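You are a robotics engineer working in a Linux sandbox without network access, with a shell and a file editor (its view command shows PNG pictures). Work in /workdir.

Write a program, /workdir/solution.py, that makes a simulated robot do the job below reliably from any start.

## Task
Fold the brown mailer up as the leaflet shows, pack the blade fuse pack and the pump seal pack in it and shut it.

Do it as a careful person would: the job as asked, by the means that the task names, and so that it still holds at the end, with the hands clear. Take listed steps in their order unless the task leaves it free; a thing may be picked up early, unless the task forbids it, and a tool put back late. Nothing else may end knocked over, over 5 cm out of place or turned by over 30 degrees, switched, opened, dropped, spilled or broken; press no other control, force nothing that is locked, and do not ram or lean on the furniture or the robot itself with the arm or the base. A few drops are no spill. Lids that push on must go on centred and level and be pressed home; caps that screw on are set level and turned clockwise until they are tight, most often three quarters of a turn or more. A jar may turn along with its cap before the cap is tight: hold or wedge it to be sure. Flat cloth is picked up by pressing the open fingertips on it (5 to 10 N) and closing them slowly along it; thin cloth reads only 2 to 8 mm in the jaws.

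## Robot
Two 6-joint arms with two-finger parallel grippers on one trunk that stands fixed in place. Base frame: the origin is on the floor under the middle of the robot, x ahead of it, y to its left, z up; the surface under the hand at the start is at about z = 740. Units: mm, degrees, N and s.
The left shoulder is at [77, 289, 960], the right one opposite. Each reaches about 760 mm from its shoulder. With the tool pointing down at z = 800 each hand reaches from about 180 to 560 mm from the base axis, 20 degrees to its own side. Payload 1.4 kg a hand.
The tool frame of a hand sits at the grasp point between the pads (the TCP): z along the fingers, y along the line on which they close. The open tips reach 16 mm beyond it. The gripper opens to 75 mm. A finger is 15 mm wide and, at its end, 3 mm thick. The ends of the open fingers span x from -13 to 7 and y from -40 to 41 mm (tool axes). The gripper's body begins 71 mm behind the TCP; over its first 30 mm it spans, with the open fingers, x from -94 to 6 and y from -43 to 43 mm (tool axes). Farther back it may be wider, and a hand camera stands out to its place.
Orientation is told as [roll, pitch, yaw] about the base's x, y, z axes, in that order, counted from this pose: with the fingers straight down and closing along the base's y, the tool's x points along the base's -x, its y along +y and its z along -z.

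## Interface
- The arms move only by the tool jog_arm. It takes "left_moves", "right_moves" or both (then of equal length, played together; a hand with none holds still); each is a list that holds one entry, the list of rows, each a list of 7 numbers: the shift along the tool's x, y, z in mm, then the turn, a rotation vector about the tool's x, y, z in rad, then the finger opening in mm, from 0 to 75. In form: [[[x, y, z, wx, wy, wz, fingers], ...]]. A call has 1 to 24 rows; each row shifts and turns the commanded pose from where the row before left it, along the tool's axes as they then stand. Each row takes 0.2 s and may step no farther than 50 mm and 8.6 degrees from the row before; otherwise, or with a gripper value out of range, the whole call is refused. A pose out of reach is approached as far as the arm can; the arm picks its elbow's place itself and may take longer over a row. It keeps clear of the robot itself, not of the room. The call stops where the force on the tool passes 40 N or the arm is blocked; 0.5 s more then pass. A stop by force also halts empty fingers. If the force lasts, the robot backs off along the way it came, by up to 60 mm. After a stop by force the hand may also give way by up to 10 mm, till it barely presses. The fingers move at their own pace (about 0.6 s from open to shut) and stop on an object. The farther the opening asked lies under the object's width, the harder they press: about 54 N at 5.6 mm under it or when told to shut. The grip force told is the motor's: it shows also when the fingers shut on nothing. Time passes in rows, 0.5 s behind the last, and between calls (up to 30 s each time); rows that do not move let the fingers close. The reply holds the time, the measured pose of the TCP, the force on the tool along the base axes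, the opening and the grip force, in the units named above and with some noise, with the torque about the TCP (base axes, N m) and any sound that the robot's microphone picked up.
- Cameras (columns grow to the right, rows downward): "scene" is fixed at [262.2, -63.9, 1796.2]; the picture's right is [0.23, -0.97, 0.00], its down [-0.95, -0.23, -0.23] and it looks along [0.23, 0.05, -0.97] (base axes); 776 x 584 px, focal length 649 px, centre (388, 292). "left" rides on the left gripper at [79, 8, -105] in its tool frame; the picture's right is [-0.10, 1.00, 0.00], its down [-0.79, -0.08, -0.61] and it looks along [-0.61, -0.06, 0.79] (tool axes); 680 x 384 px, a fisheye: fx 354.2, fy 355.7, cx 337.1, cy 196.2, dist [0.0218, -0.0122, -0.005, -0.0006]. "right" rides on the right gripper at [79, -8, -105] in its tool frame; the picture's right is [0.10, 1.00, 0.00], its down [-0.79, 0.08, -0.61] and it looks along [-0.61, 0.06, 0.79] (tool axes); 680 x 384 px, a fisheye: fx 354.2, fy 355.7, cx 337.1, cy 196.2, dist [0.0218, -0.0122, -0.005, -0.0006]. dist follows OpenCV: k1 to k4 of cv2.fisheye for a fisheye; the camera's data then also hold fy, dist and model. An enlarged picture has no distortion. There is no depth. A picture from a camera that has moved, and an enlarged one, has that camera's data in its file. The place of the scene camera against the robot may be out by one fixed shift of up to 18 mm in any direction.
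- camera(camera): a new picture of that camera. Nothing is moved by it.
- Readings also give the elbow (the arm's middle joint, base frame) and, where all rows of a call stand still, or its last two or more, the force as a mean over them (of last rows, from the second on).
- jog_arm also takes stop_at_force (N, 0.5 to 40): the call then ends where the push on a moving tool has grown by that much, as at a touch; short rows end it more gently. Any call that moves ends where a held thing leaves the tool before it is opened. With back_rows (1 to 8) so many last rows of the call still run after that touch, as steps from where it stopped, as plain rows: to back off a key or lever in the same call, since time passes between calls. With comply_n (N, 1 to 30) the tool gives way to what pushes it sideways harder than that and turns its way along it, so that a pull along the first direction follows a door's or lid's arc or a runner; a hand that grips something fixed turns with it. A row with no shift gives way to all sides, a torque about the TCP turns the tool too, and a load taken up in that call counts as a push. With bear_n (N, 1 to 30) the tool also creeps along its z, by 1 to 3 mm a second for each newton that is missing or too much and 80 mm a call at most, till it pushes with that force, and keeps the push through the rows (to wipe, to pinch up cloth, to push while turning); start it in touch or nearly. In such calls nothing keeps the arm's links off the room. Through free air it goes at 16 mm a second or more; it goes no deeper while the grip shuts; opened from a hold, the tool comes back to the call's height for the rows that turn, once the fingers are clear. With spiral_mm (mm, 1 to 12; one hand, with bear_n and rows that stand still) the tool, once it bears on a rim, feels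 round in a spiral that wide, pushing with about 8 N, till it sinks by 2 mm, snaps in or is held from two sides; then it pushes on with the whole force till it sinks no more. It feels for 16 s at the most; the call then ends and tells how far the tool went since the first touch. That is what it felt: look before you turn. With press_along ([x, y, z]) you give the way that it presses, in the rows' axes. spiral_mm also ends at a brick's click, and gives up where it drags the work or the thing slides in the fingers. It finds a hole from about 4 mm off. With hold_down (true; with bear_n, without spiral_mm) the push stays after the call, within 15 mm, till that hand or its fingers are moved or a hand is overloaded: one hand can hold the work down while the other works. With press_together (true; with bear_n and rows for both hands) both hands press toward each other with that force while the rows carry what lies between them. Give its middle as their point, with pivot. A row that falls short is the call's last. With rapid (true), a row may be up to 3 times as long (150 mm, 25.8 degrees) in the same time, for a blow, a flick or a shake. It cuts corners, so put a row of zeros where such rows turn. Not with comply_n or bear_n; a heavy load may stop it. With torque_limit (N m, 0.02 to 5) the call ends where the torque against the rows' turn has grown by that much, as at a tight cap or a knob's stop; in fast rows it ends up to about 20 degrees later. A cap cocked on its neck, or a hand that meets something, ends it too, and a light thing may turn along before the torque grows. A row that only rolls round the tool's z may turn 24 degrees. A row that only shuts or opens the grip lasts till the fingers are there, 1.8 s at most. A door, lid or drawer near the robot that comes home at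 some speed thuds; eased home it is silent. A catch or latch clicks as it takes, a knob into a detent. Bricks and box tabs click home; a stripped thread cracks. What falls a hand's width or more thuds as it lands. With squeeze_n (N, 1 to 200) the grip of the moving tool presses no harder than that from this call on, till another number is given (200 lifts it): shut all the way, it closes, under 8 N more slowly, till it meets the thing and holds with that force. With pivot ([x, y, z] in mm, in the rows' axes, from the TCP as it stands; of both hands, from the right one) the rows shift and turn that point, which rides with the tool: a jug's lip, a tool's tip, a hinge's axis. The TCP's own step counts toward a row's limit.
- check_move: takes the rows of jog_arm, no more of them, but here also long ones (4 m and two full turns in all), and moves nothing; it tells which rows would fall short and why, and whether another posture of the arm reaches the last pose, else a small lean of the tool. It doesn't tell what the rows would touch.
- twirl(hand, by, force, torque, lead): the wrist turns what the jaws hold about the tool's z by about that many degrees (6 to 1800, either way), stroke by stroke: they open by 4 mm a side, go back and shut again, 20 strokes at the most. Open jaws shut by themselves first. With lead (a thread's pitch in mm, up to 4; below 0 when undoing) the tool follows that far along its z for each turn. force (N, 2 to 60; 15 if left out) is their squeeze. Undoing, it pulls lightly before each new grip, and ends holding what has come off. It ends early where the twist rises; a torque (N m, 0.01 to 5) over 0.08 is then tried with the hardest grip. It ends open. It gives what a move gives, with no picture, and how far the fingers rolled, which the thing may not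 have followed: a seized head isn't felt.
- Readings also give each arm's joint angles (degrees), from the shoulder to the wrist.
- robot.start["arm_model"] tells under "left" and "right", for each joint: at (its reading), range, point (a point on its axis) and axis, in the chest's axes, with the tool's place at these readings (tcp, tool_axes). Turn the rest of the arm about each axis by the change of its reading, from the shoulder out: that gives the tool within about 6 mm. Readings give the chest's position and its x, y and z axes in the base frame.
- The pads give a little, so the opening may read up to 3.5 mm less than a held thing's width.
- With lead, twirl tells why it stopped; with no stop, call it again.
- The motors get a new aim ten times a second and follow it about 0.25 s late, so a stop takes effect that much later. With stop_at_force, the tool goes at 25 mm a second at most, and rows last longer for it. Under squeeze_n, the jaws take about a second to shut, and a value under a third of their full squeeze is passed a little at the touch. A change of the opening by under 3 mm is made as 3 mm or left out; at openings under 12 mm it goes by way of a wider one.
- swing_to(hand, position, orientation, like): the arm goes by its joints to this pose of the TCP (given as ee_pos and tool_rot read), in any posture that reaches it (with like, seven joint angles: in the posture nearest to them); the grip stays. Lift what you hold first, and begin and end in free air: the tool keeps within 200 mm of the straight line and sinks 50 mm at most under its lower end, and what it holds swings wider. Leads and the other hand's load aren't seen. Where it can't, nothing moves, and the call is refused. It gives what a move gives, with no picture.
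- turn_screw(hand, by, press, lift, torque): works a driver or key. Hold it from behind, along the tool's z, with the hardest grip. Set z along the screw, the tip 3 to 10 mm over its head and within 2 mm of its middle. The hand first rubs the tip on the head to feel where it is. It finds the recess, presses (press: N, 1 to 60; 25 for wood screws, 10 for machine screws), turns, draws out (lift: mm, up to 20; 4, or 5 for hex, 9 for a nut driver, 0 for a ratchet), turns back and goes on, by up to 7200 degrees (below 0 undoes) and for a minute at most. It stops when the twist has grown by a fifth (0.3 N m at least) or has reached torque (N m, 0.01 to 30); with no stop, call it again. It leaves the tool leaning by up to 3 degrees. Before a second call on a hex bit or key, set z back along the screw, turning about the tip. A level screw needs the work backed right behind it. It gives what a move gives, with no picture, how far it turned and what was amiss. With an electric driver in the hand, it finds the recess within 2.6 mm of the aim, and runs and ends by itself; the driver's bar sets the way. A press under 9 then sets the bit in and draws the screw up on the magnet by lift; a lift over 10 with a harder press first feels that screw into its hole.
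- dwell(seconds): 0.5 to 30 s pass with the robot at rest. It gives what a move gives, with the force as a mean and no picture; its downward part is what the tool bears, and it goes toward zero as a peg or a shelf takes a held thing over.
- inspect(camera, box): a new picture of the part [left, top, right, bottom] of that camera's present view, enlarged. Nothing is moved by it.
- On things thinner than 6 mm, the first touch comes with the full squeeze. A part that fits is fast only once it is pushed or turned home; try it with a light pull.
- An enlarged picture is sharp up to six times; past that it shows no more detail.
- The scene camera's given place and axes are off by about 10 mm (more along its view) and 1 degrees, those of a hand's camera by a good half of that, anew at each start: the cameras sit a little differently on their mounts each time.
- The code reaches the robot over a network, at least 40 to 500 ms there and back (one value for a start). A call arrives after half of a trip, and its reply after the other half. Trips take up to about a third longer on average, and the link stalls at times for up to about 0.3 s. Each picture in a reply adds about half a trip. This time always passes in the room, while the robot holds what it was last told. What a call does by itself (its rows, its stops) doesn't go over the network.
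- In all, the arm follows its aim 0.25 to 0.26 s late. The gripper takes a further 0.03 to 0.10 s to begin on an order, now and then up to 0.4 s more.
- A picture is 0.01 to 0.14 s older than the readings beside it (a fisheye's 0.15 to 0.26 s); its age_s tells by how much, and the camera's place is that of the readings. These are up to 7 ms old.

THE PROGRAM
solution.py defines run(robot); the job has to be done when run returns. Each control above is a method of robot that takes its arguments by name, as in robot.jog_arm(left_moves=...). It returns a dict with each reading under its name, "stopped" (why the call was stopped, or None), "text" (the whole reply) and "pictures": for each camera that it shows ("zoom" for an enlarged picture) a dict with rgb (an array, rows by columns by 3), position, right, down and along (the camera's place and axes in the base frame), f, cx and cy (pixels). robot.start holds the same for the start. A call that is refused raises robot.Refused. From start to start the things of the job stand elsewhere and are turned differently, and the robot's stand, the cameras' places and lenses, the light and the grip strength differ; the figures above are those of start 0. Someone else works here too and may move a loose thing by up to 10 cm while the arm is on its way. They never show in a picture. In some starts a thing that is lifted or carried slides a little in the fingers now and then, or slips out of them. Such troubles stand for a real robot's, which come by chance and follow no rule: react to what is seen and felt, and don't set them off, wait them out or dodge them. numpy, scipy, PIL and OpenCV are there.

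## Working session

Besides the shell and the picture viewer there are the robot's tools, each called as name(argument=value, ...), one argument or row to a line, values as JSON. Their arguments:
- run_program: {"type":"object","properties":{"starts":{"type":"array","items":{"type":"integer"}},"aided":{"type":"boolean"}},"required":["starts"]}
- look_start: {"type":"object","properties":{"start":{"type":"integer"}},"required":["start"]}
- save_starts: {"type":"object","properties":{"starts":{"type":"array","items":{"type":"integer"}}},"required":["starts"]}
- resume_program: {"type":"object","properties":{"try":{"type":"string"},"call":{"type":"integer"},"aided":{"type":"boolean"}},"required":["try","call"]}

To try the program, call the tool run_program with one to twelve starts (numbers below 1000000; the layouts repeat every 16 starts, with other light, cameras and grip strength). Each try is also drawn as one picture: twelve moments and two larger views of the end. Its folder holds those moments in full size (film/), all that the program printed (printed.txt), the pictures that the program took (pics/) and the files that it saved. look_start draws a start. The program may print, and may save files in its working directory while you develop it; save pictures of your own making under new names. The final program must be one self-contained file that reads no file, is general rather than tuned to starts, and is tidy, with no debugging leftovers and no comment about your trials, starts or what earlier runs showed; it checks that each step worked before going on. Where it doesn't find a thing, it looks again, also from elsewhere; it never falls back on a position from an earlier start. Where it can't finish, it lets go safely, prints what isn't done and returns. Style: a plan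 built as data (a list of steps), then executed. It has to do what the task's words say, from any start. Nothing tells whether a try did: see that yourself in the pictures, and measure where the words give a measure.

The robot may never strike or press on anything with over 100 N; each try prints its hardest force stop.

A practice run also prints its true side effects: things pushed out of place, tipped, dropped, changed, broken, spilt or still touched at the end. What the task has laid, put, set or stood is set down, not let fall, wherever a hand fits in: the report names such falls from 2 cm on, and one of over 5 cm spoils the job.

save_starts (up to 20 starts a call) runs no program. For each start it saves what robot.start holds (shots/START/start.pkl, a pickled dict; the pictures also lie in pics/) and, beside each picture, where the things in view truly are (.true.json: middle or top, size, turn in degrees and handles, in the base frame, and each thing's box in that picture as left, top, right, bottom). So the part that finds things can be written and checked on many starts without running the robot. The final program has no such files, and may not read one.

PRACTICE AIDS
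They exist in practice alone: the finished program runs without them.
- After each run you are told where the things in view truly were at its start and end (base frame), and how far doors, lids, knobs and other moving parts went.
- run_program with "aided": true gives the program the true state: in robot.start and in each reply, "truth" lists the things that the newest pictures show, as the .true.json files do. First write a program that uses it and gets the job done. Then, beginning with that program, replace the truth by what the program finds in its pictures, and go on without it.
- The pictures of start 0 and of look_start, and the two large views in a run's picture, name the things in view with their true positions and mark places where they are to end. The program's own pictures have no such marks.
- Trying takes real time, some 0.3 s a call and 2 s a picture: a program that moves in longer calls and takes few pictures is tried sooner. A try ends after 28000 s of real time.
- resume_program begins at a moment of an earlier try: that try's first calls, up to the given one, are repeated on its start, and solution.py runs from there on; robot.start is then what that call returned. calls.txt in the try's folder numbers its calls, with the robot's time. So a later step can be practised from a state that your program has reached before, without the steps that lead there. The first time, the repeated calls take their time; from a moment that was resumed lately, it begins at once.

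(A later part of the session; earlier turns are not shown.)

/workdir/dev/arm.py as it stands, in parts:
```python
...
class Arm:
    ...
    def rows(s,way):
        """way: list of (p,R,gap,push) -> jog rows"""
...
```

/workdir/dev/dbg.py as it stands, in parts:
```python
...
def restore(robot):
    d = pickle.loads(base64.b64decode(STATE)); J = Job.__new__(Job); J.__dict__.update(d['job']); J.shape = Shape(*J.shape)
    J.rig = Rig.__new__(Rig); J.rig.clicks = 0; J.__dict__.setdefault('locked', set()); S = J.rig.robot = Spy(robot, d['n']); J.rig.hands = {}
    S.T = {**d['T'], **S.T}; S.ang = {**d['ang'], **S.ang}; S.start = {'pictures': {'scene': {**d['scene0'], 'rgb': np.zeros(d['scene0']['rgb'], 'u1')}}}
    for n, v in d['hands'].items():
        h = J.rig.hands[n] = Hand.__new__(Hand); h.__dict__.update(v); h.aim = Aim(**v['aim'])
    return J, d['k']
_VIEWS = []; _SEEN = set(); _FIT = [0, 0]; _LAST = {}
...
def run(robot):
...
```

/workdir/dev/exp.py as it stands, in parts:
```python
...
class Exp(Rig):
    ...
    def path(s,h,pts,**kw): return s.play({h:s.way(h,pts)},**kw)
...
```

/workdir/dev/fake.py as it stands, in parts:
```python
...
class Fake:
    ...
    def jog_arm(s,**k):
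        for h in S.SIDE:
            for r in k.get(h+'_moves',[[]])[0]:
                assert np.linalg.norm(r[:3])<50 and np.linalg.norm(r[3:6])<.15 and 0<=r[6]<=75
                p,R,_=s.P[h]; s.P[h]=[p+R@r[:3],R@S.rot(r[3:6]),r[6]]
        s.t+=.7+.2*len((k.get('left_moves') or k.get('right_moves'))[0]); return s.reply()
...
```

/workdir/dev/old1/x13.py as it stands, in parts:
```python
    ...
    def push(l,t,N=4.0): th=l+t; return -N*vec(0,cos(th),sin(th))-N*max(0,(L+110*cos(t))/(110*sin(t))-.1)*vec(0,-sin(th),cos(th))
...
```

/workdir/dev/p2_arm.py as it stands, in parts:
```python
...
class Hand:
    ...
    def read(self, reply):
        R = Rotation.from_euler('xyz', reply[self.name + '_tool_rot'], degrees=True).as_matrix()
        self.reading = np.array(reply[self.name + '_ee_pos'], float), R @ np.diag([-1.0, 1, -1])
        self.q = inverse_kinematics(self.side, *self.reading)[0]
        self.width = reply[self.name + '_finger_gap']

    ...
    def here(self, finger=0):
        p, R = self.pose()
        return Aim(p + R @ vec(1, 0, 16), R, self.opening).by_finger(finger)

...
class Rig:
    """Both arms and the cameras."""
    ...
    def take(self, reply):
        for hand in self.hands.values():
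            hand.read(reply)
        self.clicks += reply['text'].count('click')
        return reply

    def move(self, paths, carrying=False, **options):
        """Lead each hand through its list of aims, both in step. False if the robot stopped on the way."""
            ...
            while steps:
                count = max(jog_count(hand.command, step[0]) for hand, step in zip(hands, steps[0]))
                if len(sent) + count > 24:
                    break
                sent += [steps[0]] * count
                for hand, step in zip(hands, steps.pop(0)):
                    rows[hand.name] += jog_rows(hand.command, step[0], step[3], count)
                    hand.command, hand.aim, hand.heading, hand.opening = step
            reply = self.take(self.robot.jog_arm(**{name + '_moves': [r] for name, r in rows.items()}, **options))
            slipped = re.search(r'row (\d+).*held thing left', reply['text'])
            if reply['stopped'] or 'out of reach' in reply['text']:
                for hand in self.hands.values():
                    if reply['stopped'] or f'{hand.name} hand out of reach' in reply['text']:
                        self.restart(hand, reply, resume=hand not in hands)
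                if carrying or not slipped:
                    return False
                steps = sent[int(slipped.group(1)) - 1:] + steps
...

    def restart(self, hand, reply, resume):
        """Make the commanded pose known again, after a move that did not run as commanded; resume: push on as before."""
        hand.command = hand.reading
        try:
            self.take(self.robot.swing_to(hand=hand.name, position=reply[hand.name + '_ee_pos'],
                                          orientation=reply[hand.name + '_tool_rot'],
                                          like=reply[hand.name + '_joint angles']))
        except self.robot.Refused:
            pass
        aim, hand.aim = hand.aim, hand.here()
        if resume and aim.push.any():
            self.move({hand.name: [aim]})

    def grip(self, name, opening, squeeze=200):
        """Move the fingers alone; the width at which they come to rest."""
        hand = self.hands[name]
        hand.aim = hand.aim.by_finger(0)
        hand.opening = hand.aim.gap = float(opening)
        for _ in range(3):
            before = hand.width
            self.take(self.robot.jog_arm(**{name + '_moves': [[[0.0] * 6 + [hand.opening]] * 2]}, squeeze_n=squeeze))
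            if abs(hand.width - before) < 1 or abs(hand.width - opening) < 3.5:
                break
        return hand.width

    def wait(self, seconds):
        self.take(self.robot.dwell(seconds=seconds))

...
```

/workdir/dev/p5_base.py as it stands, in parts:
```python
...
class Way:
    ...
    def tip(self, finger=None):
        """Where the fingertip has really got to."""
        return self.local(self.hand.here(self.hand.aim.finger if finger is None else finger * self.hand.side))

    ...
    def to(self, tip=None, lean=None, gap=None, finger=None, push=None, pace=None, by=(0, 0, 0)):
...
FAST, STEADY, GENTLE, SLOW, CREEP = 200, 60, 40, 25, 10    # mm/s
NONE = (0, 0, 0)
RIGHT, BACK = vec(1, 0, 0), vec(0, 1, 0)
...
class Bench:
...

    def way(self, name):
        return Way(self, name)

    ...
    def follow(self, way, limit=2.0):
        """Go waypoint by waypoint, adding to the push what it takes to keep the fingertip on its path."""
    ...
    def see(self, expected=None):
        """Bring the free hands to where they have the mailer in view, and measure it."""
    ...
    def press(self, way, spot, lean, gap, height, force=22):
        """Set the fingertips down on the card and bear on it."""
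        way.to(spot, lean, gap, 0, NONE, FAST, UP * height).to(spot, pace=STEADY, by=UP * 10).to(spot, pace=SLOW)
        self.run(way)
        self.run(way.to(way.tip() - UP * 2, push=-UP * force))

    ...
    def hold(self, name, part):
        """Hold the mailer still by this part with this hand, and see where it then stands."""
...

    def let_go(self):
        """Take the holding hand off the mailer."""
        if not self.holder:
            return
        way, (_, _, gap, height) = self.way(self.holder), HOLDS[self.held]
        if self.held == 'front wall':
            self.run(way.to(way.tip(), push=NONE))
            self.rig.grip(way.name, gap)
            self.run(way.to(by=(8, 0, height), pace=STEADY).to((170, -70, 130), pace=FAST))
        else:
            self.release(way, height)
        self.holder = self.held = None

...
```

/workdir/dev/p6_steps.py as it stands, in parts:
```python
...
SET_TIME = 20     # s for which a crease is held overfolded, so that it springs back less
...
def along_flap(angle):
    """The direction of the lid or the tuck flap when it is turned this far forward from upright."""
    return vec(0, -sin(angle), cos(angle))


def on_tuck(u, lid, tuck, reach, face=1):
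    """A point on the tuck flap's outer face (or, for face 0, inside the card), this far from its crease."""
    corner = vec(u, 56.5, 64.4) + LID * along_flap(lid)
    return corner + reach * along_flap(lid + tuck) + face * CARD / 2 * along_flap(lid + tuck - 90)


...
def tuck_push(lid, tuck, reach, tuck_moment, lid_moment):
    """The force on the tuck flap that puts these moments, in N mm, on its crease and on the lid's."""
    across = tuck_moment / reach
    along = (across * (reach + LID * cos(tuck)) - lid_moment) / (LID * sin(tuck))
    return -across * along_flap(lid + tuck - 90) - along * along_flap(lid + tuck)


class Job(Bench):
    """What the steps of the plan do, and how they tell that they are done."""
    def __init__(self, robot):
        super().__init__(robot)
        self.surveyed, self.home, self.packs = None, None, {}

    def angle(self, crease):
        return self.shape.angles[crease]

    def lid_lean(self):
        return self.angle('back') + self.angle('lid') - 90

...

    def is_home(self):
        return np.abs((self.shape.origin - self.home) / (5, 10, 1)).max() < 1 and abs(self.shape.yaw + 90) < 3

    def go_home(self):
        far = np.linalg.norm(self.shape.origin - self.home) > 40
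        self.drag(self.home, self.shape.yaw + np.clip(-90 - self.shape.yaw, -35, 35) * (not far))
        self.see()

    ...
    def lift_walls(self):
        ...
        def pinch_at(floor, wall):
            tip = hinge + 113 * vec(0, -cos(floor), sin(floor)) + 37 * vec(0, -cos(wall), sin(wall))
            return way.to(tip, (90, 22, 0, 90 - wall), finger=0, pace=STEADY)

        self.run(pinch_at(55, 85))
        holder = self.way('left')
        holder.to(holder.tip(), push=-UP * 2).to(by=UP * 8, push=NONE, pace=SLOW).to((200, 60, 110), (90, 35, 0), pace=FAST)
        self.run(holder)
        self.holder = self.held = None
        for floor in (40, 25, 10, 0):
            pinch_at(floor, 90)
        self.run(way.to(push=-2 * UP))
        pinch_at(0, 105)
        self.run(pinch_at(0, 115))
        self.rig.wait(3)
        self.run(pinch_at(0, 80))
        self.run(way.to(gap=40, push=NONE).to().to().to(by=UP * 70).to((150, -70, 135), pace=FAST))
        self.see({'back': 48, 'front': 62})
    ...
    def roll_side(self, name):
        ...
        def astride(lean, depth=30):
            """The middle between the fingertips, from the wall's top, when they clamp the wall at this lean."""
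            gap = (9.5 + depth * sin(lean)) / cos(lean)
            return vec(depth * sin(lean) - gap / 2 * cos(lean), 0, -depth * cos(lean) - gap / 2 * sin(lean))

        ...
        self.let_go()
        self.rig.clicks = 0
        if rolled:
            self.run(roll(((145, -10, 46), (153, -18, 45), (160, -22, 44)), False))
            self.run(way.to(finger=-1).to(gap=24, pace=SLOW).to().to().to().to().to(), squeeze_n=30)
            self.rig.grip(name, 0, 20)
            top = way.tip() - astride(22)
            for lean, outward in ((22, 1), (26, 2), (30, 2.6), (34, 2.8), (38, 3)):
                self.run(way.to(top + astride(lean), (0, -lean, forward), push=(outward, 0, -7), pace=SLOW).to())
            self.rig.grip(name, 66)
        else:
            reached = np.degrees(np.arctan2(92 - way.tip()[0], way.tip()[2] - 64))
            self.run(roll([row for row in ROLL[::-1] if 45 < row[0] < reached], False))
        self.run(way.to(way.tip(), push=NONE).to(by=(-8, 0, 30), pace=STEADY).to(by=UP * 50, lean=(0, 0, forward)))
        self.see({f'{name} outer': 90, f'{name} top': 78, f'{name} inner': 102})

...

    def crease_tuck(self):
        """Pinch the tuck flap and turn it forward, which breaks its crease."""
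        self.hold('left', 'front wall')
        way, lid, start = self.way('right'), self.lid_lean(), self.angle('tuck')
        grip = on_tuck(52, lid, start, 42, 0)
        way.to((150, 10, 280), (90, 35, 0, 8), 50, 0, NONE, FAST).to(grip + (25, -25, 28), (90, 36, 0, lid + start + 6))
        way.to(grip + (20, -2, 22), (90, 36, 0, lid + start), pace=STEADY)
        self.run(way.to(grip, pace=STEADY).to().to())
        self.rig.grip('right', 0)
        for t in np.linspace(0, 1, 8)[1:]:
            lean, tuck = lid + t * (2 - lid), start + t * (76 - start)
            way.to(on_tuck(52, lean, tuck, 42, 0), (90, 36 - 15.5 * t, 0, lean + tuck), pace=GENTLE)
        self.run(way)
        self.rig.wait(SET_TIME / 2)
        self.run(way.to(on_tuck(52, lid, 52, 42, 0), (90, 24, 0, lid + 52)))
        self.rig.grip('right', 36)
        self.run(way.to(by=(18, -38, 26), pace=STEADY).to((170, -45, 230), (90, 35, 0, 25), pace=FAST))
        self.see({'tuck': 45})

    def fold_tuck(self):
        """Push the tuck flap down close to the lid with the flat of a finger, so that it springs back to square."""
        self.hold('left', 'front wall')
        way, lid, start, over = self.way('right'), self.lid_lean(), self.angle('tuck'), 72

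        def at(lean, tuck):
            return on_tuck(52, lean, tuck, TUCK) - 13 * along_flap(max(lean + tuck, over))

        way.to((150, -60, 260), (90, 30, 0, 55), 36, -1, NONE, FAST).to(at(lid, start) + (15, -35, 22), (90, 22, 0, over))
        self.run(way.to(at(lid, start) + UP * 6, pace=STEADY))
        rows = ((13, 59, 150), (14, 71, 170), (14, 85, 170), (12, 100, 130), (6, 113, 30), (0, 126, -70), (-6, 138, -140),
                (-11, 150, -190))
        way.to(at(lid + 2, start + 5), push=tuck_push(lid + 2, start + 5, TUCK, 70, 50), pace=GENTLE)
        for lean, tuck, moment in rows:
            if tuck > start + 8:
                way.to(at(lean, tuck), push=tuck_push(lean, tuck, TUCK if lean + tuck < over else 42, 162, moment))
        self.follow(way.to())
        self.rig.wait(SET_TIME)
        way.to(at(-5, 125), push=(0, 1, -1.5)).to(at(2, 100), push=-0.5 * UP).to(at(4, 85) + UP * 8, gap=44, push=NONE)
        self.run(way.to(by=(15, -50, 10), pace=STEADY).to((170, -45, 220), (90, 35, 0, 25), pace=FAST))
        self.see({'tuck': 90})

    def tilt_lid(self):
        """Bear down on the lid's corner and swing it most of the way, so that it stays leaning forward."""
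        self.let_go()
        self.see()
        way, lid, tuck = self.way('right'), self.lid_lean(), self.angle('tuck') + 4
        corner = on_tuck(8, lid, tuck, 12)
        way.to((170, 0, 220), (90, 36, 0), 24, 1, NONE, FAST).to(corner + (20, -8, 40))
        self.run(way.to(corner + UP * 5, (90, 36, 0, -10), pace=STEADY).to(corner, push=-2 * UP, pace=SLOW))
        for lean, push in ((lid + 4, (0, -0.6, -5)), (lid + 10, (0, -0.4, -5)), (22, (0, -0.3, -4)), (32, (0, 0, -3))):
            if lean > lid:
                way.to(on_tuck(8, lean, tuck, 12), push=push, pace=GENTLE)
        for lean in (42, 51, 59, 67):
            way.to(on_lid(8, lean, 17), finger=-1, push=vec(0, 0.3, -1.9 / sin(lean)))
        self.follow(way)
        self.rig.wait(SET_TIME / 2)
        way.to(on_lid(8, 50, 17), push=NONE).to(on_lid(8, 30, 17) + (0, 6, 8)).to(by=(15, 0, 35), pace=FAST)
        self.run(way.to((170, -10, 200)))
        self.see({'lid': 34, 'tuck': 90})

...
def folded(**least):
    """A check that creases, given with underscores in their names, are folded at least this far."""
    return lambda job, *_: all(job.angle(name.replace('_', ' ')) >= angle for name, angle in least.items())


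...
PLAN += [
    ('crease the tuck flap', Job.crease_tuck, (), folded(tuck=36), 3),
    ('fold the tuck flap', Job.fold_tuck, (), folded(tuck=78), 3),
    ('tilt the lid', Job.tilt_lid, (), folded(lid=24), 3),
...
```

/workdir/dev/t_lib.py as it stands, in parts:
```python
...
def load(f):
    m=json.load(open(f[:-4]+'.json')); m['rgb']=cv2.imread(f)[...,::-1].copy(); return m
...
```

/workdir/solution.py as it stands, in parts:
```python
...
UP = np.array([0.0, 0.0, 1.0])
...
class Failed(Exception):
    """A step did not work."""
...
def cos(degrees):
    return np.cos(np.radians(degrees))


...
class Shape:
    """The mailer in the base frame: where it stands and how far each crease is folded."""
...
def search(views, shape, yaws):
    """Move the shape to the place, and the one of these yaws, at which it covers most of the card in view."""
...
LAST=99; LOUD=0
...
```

```bash
cd /workdir; cat > dev/ed.py <<'E'
def sub(p,a,b):
    p='/workdir/dev/'+p; s=open(p).read(); assert s.count(a)==1,(p,a,s.count(a)); open(p,'w').write(s.replace(a,b))
def between(p,a,b,new):
    p='/workdir/dev/'+p; s=open(p).read(); assert s.count(a)==1,(p,a,s.count(a)); i=s.index(a); j=s.index(b,i); open(p,'w').write(s[:i]+new+s[j:])
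E
python3 - <<'E'
import sys; sys.path.insert(0,'dev'); from ed import *
between('p2_arm.py',"            reply = self.take(self.robot.jog_arm(**{name + '_moves': [r]","    def restart",'''            reply = self.jog(rows, **options)
            slipped = re.search(r'row (\\d+).*held thing left', reply['text'])
            if slipped and not carrying:
                steps = sent[int(slipped.group(1)) - 1:] + steps
            elif reply['stopped'] or 'out of reach' in reply['text']:
                return False
        return True

    def jog(self, rows, **options):
        reply = self.take(self.robot.jog_arm(**{name + '_moves': [part] for name, part in rows.items()}, **options))
        for hand in self.hands.values():
            if reply['stopped'] or f'{hand.name} hand out of reach' in reply['text']:
                self.restart(hand, reply, resume=hand.name not in rows)
        return reply

''')
sub('p2_arm.py',"""self.take(self.robot.jog_arm(**{name + '_moves': [[[0.0] * 6 + [hand.opening]] * 2]}, squeeze_n=squeeze))""","""self.jog({name: [[0.0] * 6 + [hand.opening]] * 2}, squeeze_n=squeeze)""")
sub('p2_arm.py',"    def wait(self, seconds):",'''    def relax(self, name):
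        """Let a hand stay where it has got to, without pushing."""
        self.move({name: [self.hands[name].here()]})

    def wait(self, seconds):''')
between('p5_base.py',"        for _ in range(3):\n            if (self.holder, self.held)","    def let_go",'''        for tries in itertools.count():
            if (self.holder, self.held) == (name, part) and np.linalg.norm(self.way(name).tip(0) - spot) < 14:
                return
            if tries == 3:
                raise Failed(f'the {name} hand gets no hold on the {part}')
            if self.holder:
                self.let_go()
                self.see()
            way = self.way(name)
            if part == 'front wall':
                way.to((170, -70, 130), lean, gap, 0, NONE, FAST).to(spot, by=(8, 0, height)).to(spot, pace=STEADY)
                self.run(way.to().to())
                self.rig.grip(name, 0, 40)
                grip = way.tip()
                if not self.is_home(2):
                    self.shape = Shape(self.home, -90, self.shape.angles)
                    way = self.way(name).to(grip, lean, pace=GENTLE).to().to()
                    self.run(way)
                self.run(way.to(way.tip(), push=-UP * 19))
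            else:
                self.press(way, spot, lean, gap, height)
            self.holder, self.held = name, part
            self.see()

''')
sub('p5_base.py',"        self.holder = self.held = None\n        self.locked","        self.home = None                       # where the mailer is to stand for the work\n        self.holder = self.held = None\n        self.locked")
sub('p5_base.py',"    def way(self, name):\n",'''    def is_home(self, slack=1):
        return np.abs((self.shape.origin - self.home) / (5, 10, 1)).max() < slack and abs(self.shape.yaw + 90) < 3 * slack

    def way(self, name):
''')
between('p6_steps.py',"    def is_home(self):","    def go_home","")
sub('p6_steps.py',"self.surveyed, self.home, self.packs = None, None, {}","self.surveyed, self.packs = None, {}")
sub('p6_steps.py','''                self.run(way.to(top + astride(lean), (0, -lean, forward), push=(outward, 0, -7), pace=SLOW).to())
            self.rig.grip(name, 66)
''','''                if not self.rig.clicks:
                    self.run(way.to(top + astride(lean), (0, -lean, forward), push=(outward, 0, -7), pace=SLOW).to())
            self.rig.relax(name)
            self.rig.grip(name, 60)
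''')
between('p6_steps.py',"    def crease_tuck(self):","    def tilt_lid",'''    def fold_tuck(self):
        """Pinch the tuck flap and turn it forward, then push it on with the upper finger, toward the lid's hinge,
        so far that it springs back to square."""
        self.hold('left', 'front wall')
        way, lid, start, reach, over = self.way('right'), self.lid_lean(), self.angle('tuck'), 37, 76
        first = min(lid + start, over)
        grip = on_tuck(52, lid, start, reach, 0)
        way.to((150, 10, 280) if start < 30 else (150, -50, 250), (90, 35, 0, max(8, first - 15)), 50, 0, NONE, FAST)
        way.to(grip + 22 * RIGHT + 38 * along_flap(first + 25 * cos(first)), (90, 36 - first / 5, 0, first))
        self.run(way.to(grip + 20 * RIGHT + 25 * along_flap(first), pace=STEADY).to(grip).to().to())
        if start < 55:
            self.rig.grip('right', 0)
            for t in np.linspace(0, 1, 8)[1:]:
                lean, tuck = lid + t * (1 - lid), start + t * (over - 1 - start)
                way.to(on_tuck(52, lean, tuck, reach, 0), (90, 36 - (lean + tuck) / 5, 0, lean + tuck), pace=GENTLE)
            self.run(way)
        for lean, tuck, moment in ((1, 76, 0), (2, 88, 0), (2, 101, 0), (1, 114, -10), (-1, 126, -40), (-4, 137, -90),
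                                   (-7, 146, -135), (-9, 150, -150)):
            stiff = 162 if start < 55 else 162 * np.clip((tuck - start) / 70, 0, 1)
            way.to(finger=-1).aims.pop()
            way.to(on_tuck(52, lean, tuck, reach), None, 36, -1, tuck_push(lean, tuck, reach, stiff, moment), GENTLE)
        self.follow(way.to(), 1.0)
        self.rig.wait(SET_TIME)
        for lean, tuck, share in ((-4, 128, 0.5), (0, 105, 0.15), (lid, 84, 0)):
            way.to(on_tuck(52, lean, tuck, reach), push=share * tuck_push(lean, tuck, reach, 162, 0))
        self.run(way.to(by=UP * 12, gap=44).to(by=(15, -50, 10), pace=STEADY).to((170, -45, 220), (90, 35, 0, 25), pace=FAST))
        self.see({'tuck': 88})

''')
sub('p6_steps.py',"            way.to(finger=-1).aims.pop()\n","")
sub('p6_steps.py',"    ('crease the tuck flap', Job.crease_tuck, (), folded(tuck=36), 3),\n","")
sub('dbg.py',"return J, d['k']","return J, FIRST or d['k']")
E
cat > dev/mk.sh <<'E'
#!/bin/bash
# mk.sh LAST LOUD [checkpoint.pkl [FIRST]]   (development build)
cd /workdir; cat dev/p[0-9]*_*.py dev/dbg.py > solution.py; echo "LAST=$1; LOUD=$2; FIRST=${4:-0}" >> solution.py
if [ -n "$3" ]; then echo "STATE='$(base64 -w0 $3)'" >> solution.py; python3 -c "import pickle;print('call',pickle.load(open('$3','rb'))['n'])"; else echo "STATE=None" >> solution.py; fi
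python3 -m py_compile solution.py
E
dev/mk.sh 99 0; python3 dev/fake.py 12 | grep -v shut_lid | tail -30; grep -n "def tuck2" -A32 dev/x16.py 2>/dev/null || ls dev/old1
```

```text
  !! fold_ear:1330 right body vs right front ear 7 wp0
  !! fold_ear:1330 right body vs right front ear 7 wp0
  !! fold_ear:1334 right body vs right front ear 8 wp0
  !! fold_ear:1330 left body vs left wing 5 wp0
  !! fold_ear:1330 left body vs left wing 10 wp0
  !! fold_ear:1330 left body vs left front ear 9 wp0
  !! fold_ear:1330 left body vs left front ear 7 wp0
  !! fold_ear:1330 left body vs left front ear 7 wp0
  !! fold_ear:1330 left body vs left front ear 7 wp0
  !! fold_ear:1334 left body vs left front ear 8 wp0
  !! fold_wing:1475 left body vs tuck 8 wp0
  !! fold_wing:1475 left body vs left wing 7 wp0
  !! fold_wing:1477 left body vs tuck 7 wp1
  !! fold_wing:1477 left body vs left wing 6 wp1
  !! fold_wing:1480 left body vs tuck 7 wp0
  !! fold_wing:1480 left body vs left wing 6 wp0
  !! fold_wing:1475 right body vs tuck 8 wp0
  !! fold_wing:1475 right body vs right wing 7 wp0
  !! fold_wing:1477 right body vs tuck 7 wp1
  !! fold_wing:1477 right body vs right wing 6 wp1
  !! fold_wing:1480 right body vs tuck 7 wp0
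  !! fold_wing:1480 right body vs right wing 6 wp0
  !! tilt_lid:1523 right body vs tuck 2 wp0
  !! tilt_lid:1523 right body vs tuck -1 wp0
  !! tilt_lid:1523 right body vs tuck 0 wp0
  !! tilt_lid:1523 right body vs tuck 4 wp0
  !! tilt_lid:1526 right body vs tuck -1 wp0
  !! release:962 right body vs lid -1 wp0
  !! release:962 right body vs tuck 0 wp1
steps 0 1 3+ 4 6 7 8 9 10 13 14 17 18 19 20 21 22 23 24 25 26 27 28 29 30 31 DONE t=903
dbg.py
fake.py
mk.sh
p1_geom.py
p2_arm.py
p3_mailer.py
p4_vision.py
p4b_see.py
p5_base.py
x1.py
x10.py
x11.py
x12.py
x13.py
x14.py
x15.py
x16.py
x17.py
x2.py
x3.py
x4.py
x5.py
x6.py
x7.py
x8.py
x9.py
xs.py
```

```bash
cd /workdir; python3 - <<'E'
import sys; sys.path.insert(0,'dev'); from ed import *
sub('p6_steps.py',"""            way.to(on_tuck(52, lean, tuck, reach), None, 36, -1, tuck_push(lean, tuck, reach, stiff, moment), GENTLE)
""","""            way.to(on_tuck(52, lean, tuck, reach), (90, 36 - over / 5, 0, over), 36, -1,
                   tuck_push(lean, tuck, reach, stiff, moment), GENTLE)
""")
E
dev/mk.sh 99 0 runs/071_start12/ck_29.pkl
```

```text
call 592
```

resume_program(
  try="071_start12",
  call=592,
  aided=true,
)

```text
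start 12: the program ran to its end; ended at 1308 s after 90 calls; force stops 0; side effects: none; picture: runs/073_start12/film.png
truly, at the start (base frame, mm): brown mailer middle [423.0, -52.0, 741.0], turned -79.0 degrees; blade fuse pack middle [403.0, 315.0, 749.0], turned -10.0 degrees; brown mailer inside top [427.0, -51.0, 743.0], turned -79.0 degrees; pump seal pack middle [416.0, -358.0, 749.0], turned -89.0 degrees; brown mailer right front ear middle [360.0, -186.0, 741.0], turned to -0.0 degrees (shut 90.0, open 0.0); brown mailer left front ear middle [316.0, 50.0, 741.0], turned to -0.0 degrees (shut 90.0, open 0.0); brown mailer left wall top middle [393.0, 110.0, 741.0], turned to 0.0 degrees (shut 90.0, open 0.0); brown mailer left outer wall middle [399.0, 76.0, 741.0], turned to -0.0 degrees (shut 90.0, open 0.0); brown mailer left inner wall middle [386.0, 144.0, 741.0], turned to 0.0 degrees (shut 90.0, open 0.0); brown mailer right outer wall middle [447.0, -180.0, 741.0], turned to -0.0 degrees (shut 90.0, open 0.0); brown mailer right wall top middle [454.0, -214.0, 741.0], turned to 0.0 degrees (shut 90.0, open 0.0); brown mailer front wall middle [337.0, -68.0, 741.0], turned to 0.0 degrees (shut 90.0, open 0.0); brown mailer right inner wall middle [460.0, -248.0, 741.0], turned to 0.0 degrees (shut 90.0, open 0.0); brown mailer left back ear middle [486.0, 82.0, 741.0], turned to 0.0 degrees (shut 90.0, open 0.0); brown mailer right back ear middle [531.0, -154.0, 741.0], turned to 0.0 degrees (shut 90.0, open 0.0); brown mailer back wall middle [510.0, -35.0, 741.0], turned to -0.0 degrees (shut 90.0, open 0.0)
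truly, at the end (base frame, mm): brown mailer middle [373.0, -16.0, 741.0], turned -91.0 degrees; blade fuse pack middle [375.0, 19.0, 752.0], turned -1.0 degrees; pump seal pack middle [380.0, -52.0, 752.0], turned -1.0 degrees; brown mailer right wall top middle [371.0, -111.0, 805.0], turned to 83.6 degrees (shut 90.0, open 0.0); brown mailer right front ear middle [340.0, -110.0, 772.0], turned to 89.5 degrees (shut 90.0, open 0.0); brown mailer right lid wing middle [367.0, -103.0, 799.0], turned to 89.1 degrees (shut 90.0, open 0.0); brown mailer right outer wall middle [371.0, -114.0, 773.0], turned to 89.6 degrees (shut 90.0, open 0.0); brown mailer right inner wall middle [372.0, -107.0, 774.0], turned to 95.7 degrees (shut 90.0, open 0.0); brown mailer left wall top middle [374.0, 80.0, 804.0], turned to 92.3 degrees (shut 90.0, open 0.0); brown mailer left front ear middle [342.0, 80.0, 772.0], turned to 89.5 degrees (shut 90.0, open 0.0); brown mailer left outer wall middle [374.0, 83.0, 773.0], turned to 89.6 degrees (shut 90.0, open 0.0); brown mailer left lid wing middle [369.0, 70.0, 799.0], turned to 94.3 degrees (shut 90.0, open 0.0); brown mailer left inner wall middle [374.0, 76.0, 773.0], turned to 87.0 degrees (shut 90.0, open 0.0); brown mailer tuck flap middle [321.0, -15.0, 810.0], turned to 102.8 degrees (shut 90.0, open 0.0); brown mailer lid middle [375.0, -16.0, 821.0], turned to 71.2 degrees (shut 90.0, open 0.0); brown mailer front wall middle [316.0, -15.0, 773.0], turned to 89.3 degrees (shut 90.0, open 0.0)
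truly, parts that move: brown mailer right front ear turns from 90 (shut) to 0 (open) degrees: -0 at the start, -0 to 90.1 on the way, 89.5 at the end; brown mailer left front ear turns from 90 (shut) to 0 (open) degrees: -0 at the start, -0 to 91.7 on the way, 89.5 at the end; brown mailer left wall top turns from 90 (shut) to 0 (open) degrees: 0 at the start, 0 to 92.4 on the way, 92.3 at the end; brown mailer left outer wall turns from 90 (shut) to 0 (open) degrees: -0 at the start, -0 to 90.4 on the way, 89.6 at the end; brown mailer left inner wall turns from 90 (shut) to 0 (open) degrees: 0 at the start, 0 to 110.9 on the way, 87 at the end; brown mailer right outer wall turns from 90 (shut) to 0 (open) degrees: -0 at the start, -0 to 90.4 on the way, 89.6 at the end; brown mailer right wall top turns from 90 (shut) to 0 (open) degrees: 0 at the start, 0 to 83.9 on the way, 83.6 at the end; brown mailer front wall turns from 90 (shut) to 0 (open) degrees: 0 at the start, 0 to 90.8 on the way, 89.3 at the end
steps 29++ 30 31 DONE t=1308
```

```bash
cd /workdir; ls -l --time-style=full-iso runs/073*/ck*; cut -c1-170 runs/073_start12/log.txt | grep -v '!!'
```

```text
-rw-r--r-- 1 agent agent 9353 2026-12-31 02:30:15.097363272 +0000 runs/073_start12/ck_29.pkl
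-rw-r--r-- 1 agent agent 9345 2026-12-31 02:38:17.547185857 +0000 runs/073_start12/ck_30.pkl
-rw-r--r-- 1 agent agent 9323 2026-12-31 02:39:40.020754542 +0000 runs/073_start12/ck_31.pkl
29 fold the tuck flap call 592 t=1098
      .593 fold_tuck r[51 49 208] e[-1 0 -3] p[0 0 0] g50 | eFR=90 eFL=90 tL=92 oL=90 iL=87 oR=90 tR=84 F=90 iR=96 eBL=90 eBR=90 B=89 wL=94 lid=4 wR=94 | 383 -9 -87
      .595 fold_tuck r[53 19 180] e[1 0 -2] p[0 0 0] g2 | lid=6 tk=72 | 384 -8 -87
      .596 fold_tuck r[53 19 179] e[1 0 -5] p[0  1.6 -4.9] g36 | lid=11 tk=66 | 384 -8 -87
      .597 fold_tuck r[53 17 178] e[1 2 2] p[-0.1 1.6 -4 ] g36 |  | 384 -8 -87
      .598 fold_tuck r[52 20 178] e[-0 4 11] p[-0.1 1.4 -3.9] g36 | tk=69 | 384 -8 -87
      .599 fold_tuck r[51 25 177] e[-1 5 18] p[-0.1 1.1 -4.8] g37 | lid=9 tk=74 | 384 -8 -87
      .600 fold_tuck r[51 33 177] e[-1 6 23] p[-0  1.4 -5 ] g37 | lid=6 tk=80 | 384 -8 -87
      .602 fold_tuck r[173 -35 222] e[3 10 2] p[0 0 0] g44 | tk=47 | 384 -8 -87
      .603 see r[196 -32 133] e[1 -2 -2] p[0 0 0] g44 |  | 384 -8 -87
   #605 388,-9,-88 d4,-1,-1 q0.94/188 F=91 B=92 lid=4(6) tk=50 eFL=90 eBL=90 wL=101(94) oL=90 tL=90(92) iL=90(87) eFR=90 eBR=90 wR=92(94) oR=90 tR=90(84) iR=90
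      .606 fold_tuck r[50 12 190] e[-2 -2 -4] p[0 0 0] g50 |  | 384 -8 -87
      .608 fold_tuck r[49 18 181] e[-3 -0 -2] p[0 0 0] g2 | tk=73 | 384 -9 -87
      .609 fold_tuck r[51 18 179] e[-1 -1 -5] p[0  1.6 -4.9] g36 | lid=9 tk=75 | 384 -9 -87
      .610 fold_tuck r[50 17 178] e[-2 1 2] p[0.1 1.7 -4 ] g36 |  | 384 -9 -87
      .611 fold_tuck r[49 19 176] e[-3 3 10] p[0.3 1.6 -3.9] g36 | tk=80 | 384 -9 -87
      .612 fold_tuck r[49 25 169] e[-3 4 10] p[0.5 1.3 -4.7] g36 | lid=6 tk=101 | 384 -9 -87
      .613 fold_tuck r[49 30 161] e[-3 3 7] p[0.4 1.4 -4.9] g36 | tk=124 | 384 -9 -87
      .614 fold_tuck r[49 40 159] e[-3 4 10] p[0.4 1.7 -5 ] g36 | lid=2 tk=135 | 384 -9 -87
      .615 fold_tuck r[50 48 156] e[-2 3 10] p[0.3 1.9 -5 ] g36 | lid=-1 tk=143 | 384 -9 -87
      .616 fold_tuck r[50 50 145] e[-2 1 -0] p[0.3 1.9 -5.1] g36 | lid=-2 tk=155 | 384 -9 -87
      .617 fold_tuck r[63 40 109] e[11 -10 -36] p[0.4 1.8 -5 ] g36 | lid=3 wR=90 | 384 -9 -87
      .619 fold_tuck r[174 -36 221] e[4 9 1] p[0 0 0] g44 | tk=65 wR=87 | 384 -9 -87
      .620 see r[196 -32 133] e[1 -2 -2] p[0 0 0] g44 |  | 384 -9 -87
   #622 388,-9,-88 d4,-0,-1 q0.94/196 tk=68 wL=100(94) tR=90(84)
      .623 fold_tuck r[51 18 184] e[-1 0 -3] p[0 0 0] g50 |  | 384 -9 -87
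      .624 fold_tuck r[51 18 176] e[-1 -1 -8] p[-0  0.2 -0.6] g36 | tk=85 | 384 -9 -87
      .625 fold_tuck r[52 16 173] e[-0 0 -2] p[0.1 0.6 -0.6] g36 | lid=5 tk=88 | 384 -9 -87
      .626 fold_tuck r[52 18 166] e[-0 1 -1] p[0.1 0.9 -1.1] g36 | tk=102 | 384 -9 -87
      .627 fold_tuck r[52 23 161] e[-0 2 1] p[0.2 1.1 -1.8] g36 | lid=3 tk=115 | 384 -9 -87
      .628 fold_tuck r[51 28 155] e[-1 1 1] p[0.2 1.3 -2.6] g36 | tk=129 | 384 -9 -87
      .629 fold_tuck r[51 37 150] e[-1 1 1] p[0.2 1.7 -3.4] g36 | tk=143 | 384 -9 -87
      .630 fold_tuck r[51 46 149] e[-1 2 3] p[0.3 1.8 -3.5] g36 | lid=-1 tk=150 | 384 -9 -87
      .631 fold_tuck r[51 50 145] e[-1 1 -0] p[0.4 1.6 -3.8] g36 | lid=-2 tk=155 | 384 -9 -87
      .632 fold_tuck r[53 47 139] e[1 -2 -6] p[0.5 1.6 -3.8] g36 |  | 384 -9 -87
      .634 fold_tuck r[173 -36 222] e[3 9 2] p[0 0 0] g44 | lid=2 tk=92 | 384 -9 -87
      .635 see r[195 -32 134] e[-0 -2 -1] p[0 0 0] g44 |  | 384 -9 -87
   #637 388,-10,-88 d4,-1,-1 q0.94/184 tk=94(92) wL=101(94) tR=90(84)
30 tilt the lid call 637 t=1228
      .638 let_go l[53 -57 45] e[-1 2 2] p[-0 0 0] g3 |  | 384 -9 -87
      .640 let_go l[171 -62 132] e[1 8 2] p[-0 0 0] g36 |  | 384 -9 -87
      .641 see l[194 -32 135] e[-1 -2 -0] p[-0 0 0] g36 |  | 384 -9 -87
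   #644 388,-10,-88 d4,-1,-1 q0.91/319 wL=96 wR=86 tR=90(84) iR=90(96)
      .645 tilt_lid r[6 45 179] e[-2 1 6] p[0 0 -2] g24 |  | 384 -9 -87
      .646 tilt_lid r[6 33 175] e[-2 -3 3] p[0 -0.6 -5 ] g24 | lid=9 tk=107 | 384 -9 -87
      .647 tilt_lid r[6 21 171] e[-2 -5 2] p[0.2 -0.1 -5.3] g24 | B=91 lid=14 tk=110 | 384 -9 -87
      .648 tilt_lid r[7  9 160] e[-1 4 -0] p[0.4 0.4 -4.5] g24 | tk=119 | 384 -9 -87
      .649 tilt_lid r[7  2 156] e[-1 13 5] p[0.4 0.4 -3.5] g24 | lid=19 tk=121 | 384 -9 -87
      .650 tilt_lid r[7 -3 135] e[-1 2 1] p[0.5 -0.5 -3.8] g24 | lid=41 tk=110 | 383 -9 -87
      .651 tilt_lid r[8 -15 122] e[-0 -1 -2] p[0.6 -0.7 -3.5] g24 | lid=53 tk=104 | 382 -10 -87
      .652 tilt_lid r[8 -22 114] e[0 1 1] p[0.6 -0.6 -3.1] g24 | lid=59 tk=101 | 381 -11 -87
      .653 tilt_lid r[8 -23 113] e[0 6 12] p[0.6 -0.7 -3 ] g24 |  | 381 -11 -87
      .655 tilt_lid r[173 -9 204] e[3 1 4] p[0 0 0] g24 | tk=92 | 382 -10 -87
      .656 see r[196 -29 137] e[1 1 2] p[0 0 0] g24 |  | 382 -10 -87
   #659 386,-12,-88 d4,-2,-1 q0.94/260 lid=29 tk=93 tR=90(84) iR=90(96)
31 shut the lid call 659 t=1265
      .660 shut_lid r[6 -9 135] e[-2 -2 1] p[0 0 0] g68 | lid=30 | 382 -10 -87
      .661 shut_lid r[8 -11 132] e[-0 -3 1] p[0  0 -0.7] g49 | lid=37 tk=97 | 382 -11 -87
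      .662 shut_lid r[9 -13 125] e[1 -4 0] p[0  0.3 -1.3] g44 | lid=40 tk=107 | 382 -11 -87
      .663 shut_lid r[9 -12 118] e[1 -3 -0] p[-0  0.6 -1.6] g38 | lid=43 tk=122 | 382 -11 -87
      .664 shut_lid r[9 -19 105] e[1 -3 2] p[-0.1 0.9 -1.7] g33 | lid=53 tk=129 | 383 -11 -88
   #666 387,-12,-88 d4,-1,0 q0.91/136 lid=52 tk=134 tR=90(84) iR=90(96)
      .667 shut_lid r[7 -24 97] e[-1 -4 1] p[0  0 -1.7] g32 | lid=59 | 383 -11 -88
      .668 shut_lid r[7 -26 88] e[-1 -4 -1] p[0.1 0.4 -1.7] g32 | lid=66 | 384 -11 -88
      .669 shut_lid r[7 -28 81] e[-1 -4 -2] p[0.1 0.7 -1.5] g32 | lid=70 | 384 -11 -88
      .670 shut_lid r[8 -3 96] e[0 9 1] p[-0 -0.5 -3 ] g75 | lid=65 tk=105 | 382 -13 -89
      .671 shut_lid r[9 -12 83] e[1 6 -2] p[0  0 -4.5] g75 | lid=77 tk=100 wR=89 | 378 -14 -90
      .672 shut_lid r[9 -19 75] e[1 1 -2] p[-0.1 -0.6 -4.3] g75 | lid=85 tk=95 | 373 -16 -91
      .673 shut_lid r[9 -19 68] e[1 2 -0] p[-0.2 -0.7 -4.1] g75 | lid=91 tk=93 | 373 -16 -91
      .674 shut_lid r[9 -19 68] e[1 2 3] p[-0.3 -0.9 -4.1] g75 |  | 373 -16 -91
      .675 shut_lid r[10 -19 68] e[1 0 1] p[0  0 -10] g75 |  | 373 -16 -91
      .677 release r[4 -11 146] e[-6 8 8] p[0 0 0] g75 | lid=71 tk=103 | 373 -16 -91
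      .678 see r[198 -32 136] e[3 -2 1] p[0 0 0] g75 |  | 373 -16 -91
   #681 376,-17,-91 d3,-1,-0 q0.82/208 lid=88(71) tk=89 tR=90(84) iR=90(96)
      .682 park l[444 -106 183] e[-1 -0 -2] p[-0 0 0] g36 r[414 -87 186] e[-2 -0 1] p[0 0 0] g75 |  | 373 -16 -91
```

```bash
cd /workdir; cat dev/old1/x17.py; cut -c1-200 runs/061_start14/printed.txt | tail -45; grep -il click runs/061_start14/*.txt
```

```text
def resync(J):
    r=J.rig.take(J.rig.robot.dwell(seconds=.5))
    for h in J.rig.hands.values(): J.rig.restart(h,r)
def hold(J,name,goal=None):
    H=J.way(name); spot=vec(52,-56.5,47)
    J.run(H.to((170,-70,130),(90,50,0),40,0,NONE,FAST).to(spot+(8,0,40)).to(spot,pace=STEADY).to().to())
    J.run(H.to(gap=0).to().to().to().to(),squeeze_n=40)
    if goal is not None:
        J.origin,J.yaw=goal; H=J.way(name); J.run(H.to(spot,(90,50,0),pace=STEADY).to().to())
    J.run(H.to(H.tip(),push=-UP*11)); st(J,'hold',name,name)
def unhold(J,name):
    H=J.way(name); J.run(H.to(H.tip(),push=NONE).to(gap=36).to().to().to(by=(8,0,40),pace=STEADY).to((170,-70,130),pace=FAST),squeeze_n=200)
def lid_points(lam,tau,lt=36,ll=34,u=15):
    C=vec(u,56.5-109.6*sin(lam),64.4+109.6*cos(lam)); th=lam+tau
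    return C+lt*vec(0,-sin(th),cos(th))+1.35*vec(0,cos(th),sin(th)), C+ll*vec(0,sin(lam),-cos(lam))+1.35*vec(0,cos(lam),sin(lam))
def tuck_force(lam,tau,lt,Mt,Ml):
    th=lam+tau; N=Mt/lt; T=(N*(lt+109.6*cos(tau))-Ml)/(109.6*sin(tau))
    return -N*vec(0,cos(th),sin(th))-T*vec(0,-sin(th),cos(th))

def tuck2(J,name,hold=20,top=150):
    W=J.way(name); u=52; lam=ang(J,'lid')+ang(J,'back')-90; t0=ang(J,'tuck'); over=72; t=lambda th:vec(0,-sin(th),cos(th))
    at=lambda l,k:lid_points(l,k,55,u=u)[0]-13*t(max(l+k,over))
    J.run(W.to((150,-60,260),(90,30,0,55),36,-1,NONE,FAST).to(at(lam,t0)+(15,-35,22),(90,22,0,over)).to(at(lam,t0)+(0,0,6),pace=STEADY))
    trace('lid','back','tuck')
    for l,k,mt,ml in ((lam+2,t0+5,100,60),(13,59,160,150),(14,71,160,170),(14,85,160,170),(12,100,160,130),(6,113,160,30),(0,126,160,-70),(-6,138,165,-140),(-11,top,170,-190)):
        W.to(at(l,k),push=tuck_force(l,k,55 if l+k<over else 42,mt,ml),pace=40)
    J.follow(W.to()); trace(); st(J,'pushed',name,name+' scene'); J.rig.wait(hold)
    J.run(W.to(at(-5,125),push=(0,1,-1.5)).to(at(2,100),push=(0,0,-.5)).to(at(4,85)+UP*8,gap=44,push=NONE).to(by=(15,-50,10),pace=STEADY).to(by=(50,-5,35),pace=FAST)); st(J,'free',name,name+' scene')

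def tilt(J,name):
    W=J.way(name); lam=ang(J,'lid')+ang(J,'back')-90; t0=ang(J,'tuck')+4; u=8; A=lid_points(lam,t0,14,u=u)[0]
    J.run(W.to(A+(20,-5,45),(90,32,0,0),24,1,NONE,FAST).to(A+(0,0,5),(90,32,0,-12),pace=STEADY).to(A,push=(0,0,-3),pace=SLOW))
    trace('lid','tuck')
    for l,f in ((lam+4,(0,-.4,-6.5)),(lam+10,(0,.2,-6)),(20,(0,.3,-4.5)),(30,(0,.2,-3))):
        W.to(lid_points(l,t0,14,u=u)[0],push=f,pace=40)
    for l in (40,50,59,68): W.to(lid_points(l,t0,u=u,ll=17)[1],finger=-1,push=(0,0,-180/(93*sin(l))))
    J.follow(W); trace(); st(J,'tilted',name,name); J.rig.wait(10)
    J.run(W.to(lid_points(50,t0,u=u,ll=17)[1],push=NONE).to(lid_points(30,t0,u=u,ll=17)[1]+(0,6,8)).to(by=(15,0,35),gap=72,pace=FAST)); sync(J,name+' '+OTHER[name]+' scene'); st(J,'free')
def close(J,name):
    W=J.way(name); lam=ang(J,'lid')+ang(J,'back')-90; t0=ang(J,'tuck'); L=40; u=8
    def fork(l,t,more=0,up=0,F=NONE):
        A,B=lid_points(l,t,L,34,u); W.to((A+B)/2+UP*up,(90,32-l/8,0,np.degrees(np.arctan2(B[2]-A[2],B[1]-A[1]))),np.linalg.norm(A-B)+more,0,F,40)
    fork(lam,t0,16,40); fork(lam,t0,16); J.run(W)
    trace('lid','tuck')
    for l,t in ((lam+3,t0+4),(lam+6,104),(lam+9,116),(52,116),(58,115),(63,113),(68,110)): fork(l,t,F=vec(0,0,-170/(109.6*sin(l)+10)))
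    J.follow(W); st(J,'68',name,name+' '+OTHER[name])
    J.run(W.to(finger=-1).to(lean=(90,25,0,15),gap=48,push=(0,0,-3)).to(lean=(90,25,0,-3),gap=60).to(gap=75)); st(J,'opened',name,name)
    for l in (75,82,88,91): W.to(lid_points(l,90,u=u,ll=32)[1],push=(0,0,-4.5))
    J.follow(W); trace(); st(J,'shut',name,name)
    J.run(W.to(push=(0,0,-12))); st(J,'pressed',name,name); J.rig.wait(10); J.release(W); st(J,'free',name,name); J.park(name); J.rig.wait(20); st(J,'end','','scene left')
def run(robot):
    J=begin(robot,Bench); sync(J); J.run(J.way('left').to((170,-40,150),(0,55,10),75)); tilt(J,'right'); save(J,'L'); close(J,'right')
    [ 11 26 167] e[ 3 -6 -6] x[-0.2 0.5 0.5] g24 | 5 115
    [ 11 23 162] e[ 3 2 -8] x[-0.5 0.4 1.2] g24 | 7 124
    [ 10 17 160] e[ 2 11 -3] x[-0.7 -0.6 1.5] g24 | 10 124
    [ 7  0 158] e[-1 11 5] x[-0.6 -1.6 1 ] g24 | 15 122
    [ 7 -4 141] e[-1 -2 5] x[-0.5 -1.4 0.6] g24 | 34 111
  >>#514 stopped in row 3 (right hand): the held thing left the tool; the commanded pose is now the measured one
    [ 8 -20 126] e[-0 -7 1] x[-0.4 -0.9 0.5] g24 | 49 101
    [ 8 -29 114] e[-0 -7 1] x[-0.4 -0.3 0.4] g24 | 59 95
    [ 8 -35 101] e[ 0 -6 0] x[-0.5 0.3 0.4] g24 | 69 90
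#519 tilted | F=90 B=91 lid=69 tk=89 eFL=90 wL=96 tL=94 iL=86 eBR=90 wR=90 oR=90 tR=90 iR=90 | M 371 9 -88 | r[  8.1 -35.2 100.7] e[ 0.1 -6.3  0.3] f[-0.4  0.6 -1.9] g24
#524 free | lid=34 oL=90 | M 378 10 -87 |
CK L call 524 t=1099
    [ 13 -23 120] e[ 5 -8 -6] x[-0.4 0.7 0.6] g53 | 47 91
    [ 9 -18 117] e[ 1 -4 -3] x[-0.6 1.1 0.8] g48 | 49 98
    [ 7 -15 114] e[-1 -1 0] x[-0.5 1.2 0.8] g42 | 51 104
    [ 7 -21 104] e[-1 -0 1] x[-0.4 1.2 0.7] g42 | 57 103
    [ 6 -22 99] e[-2 3 5] x[-0.2 1  0.2] g42 | 59 104
    [ 5 -26 89] e[-3 2 2] x[0.1 0.8 0.1] g42 | 66 105
    [ 6 -28 82] e[-2 3 3] x[ 0.3 0.5 -0.1] g44 | 69 104
#534 68 | lid=69 tk=104 eFR=90 | M 392 13 -88 | r[  5.8 -27.6  82.3] e[-2.2  2.9  2.5] f[ 0.6 -0.4 -0.4] g44
#536 opened |  | M 385 11 -89 | r[ 6.9  0.5 94.6] e[-1.1 13.6  0.7] f[ 0.2 -2.4 -1.1] g75
    [ 11 -18 79] e[ 3 0 -7] x[-0.3 -0  0.6] g75 | 80 98
    [ 11 -19 73] e[ 3 2 -4] x[-0.6 -0.2 0.9] g75 | 85 94
    [ 11 -19 66] e[ 3 2 -2] x[-0.9 -0.4 1.1] g75 | 91 90
    [ 11 -19 66] e[3 2 1] x[-1.2 -0.6 1 ] g75 | 91 90
#541 shut | lid=91 tk=90 | M 374 5 -92 | r[ 11.1 -18.7  65.9] e[3.1 2.4 1.5] f[-1.9 -0.4 -4.6] g75
#543 pressed |  | M 374 5 -92 | r[ 12.7 -20.7  63.4] e[ 4.7  0.4 -1. ] f[ -0.9   0.2 -12.6] g75
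#546 free |  | M 374 5 -92 | r[  8.7 -13.9 130.5] e[-4.1  6.7  7.2] f[-0.1 -0.3 -1.8] g75
#550 end |  | M 374 5 -92 |
```

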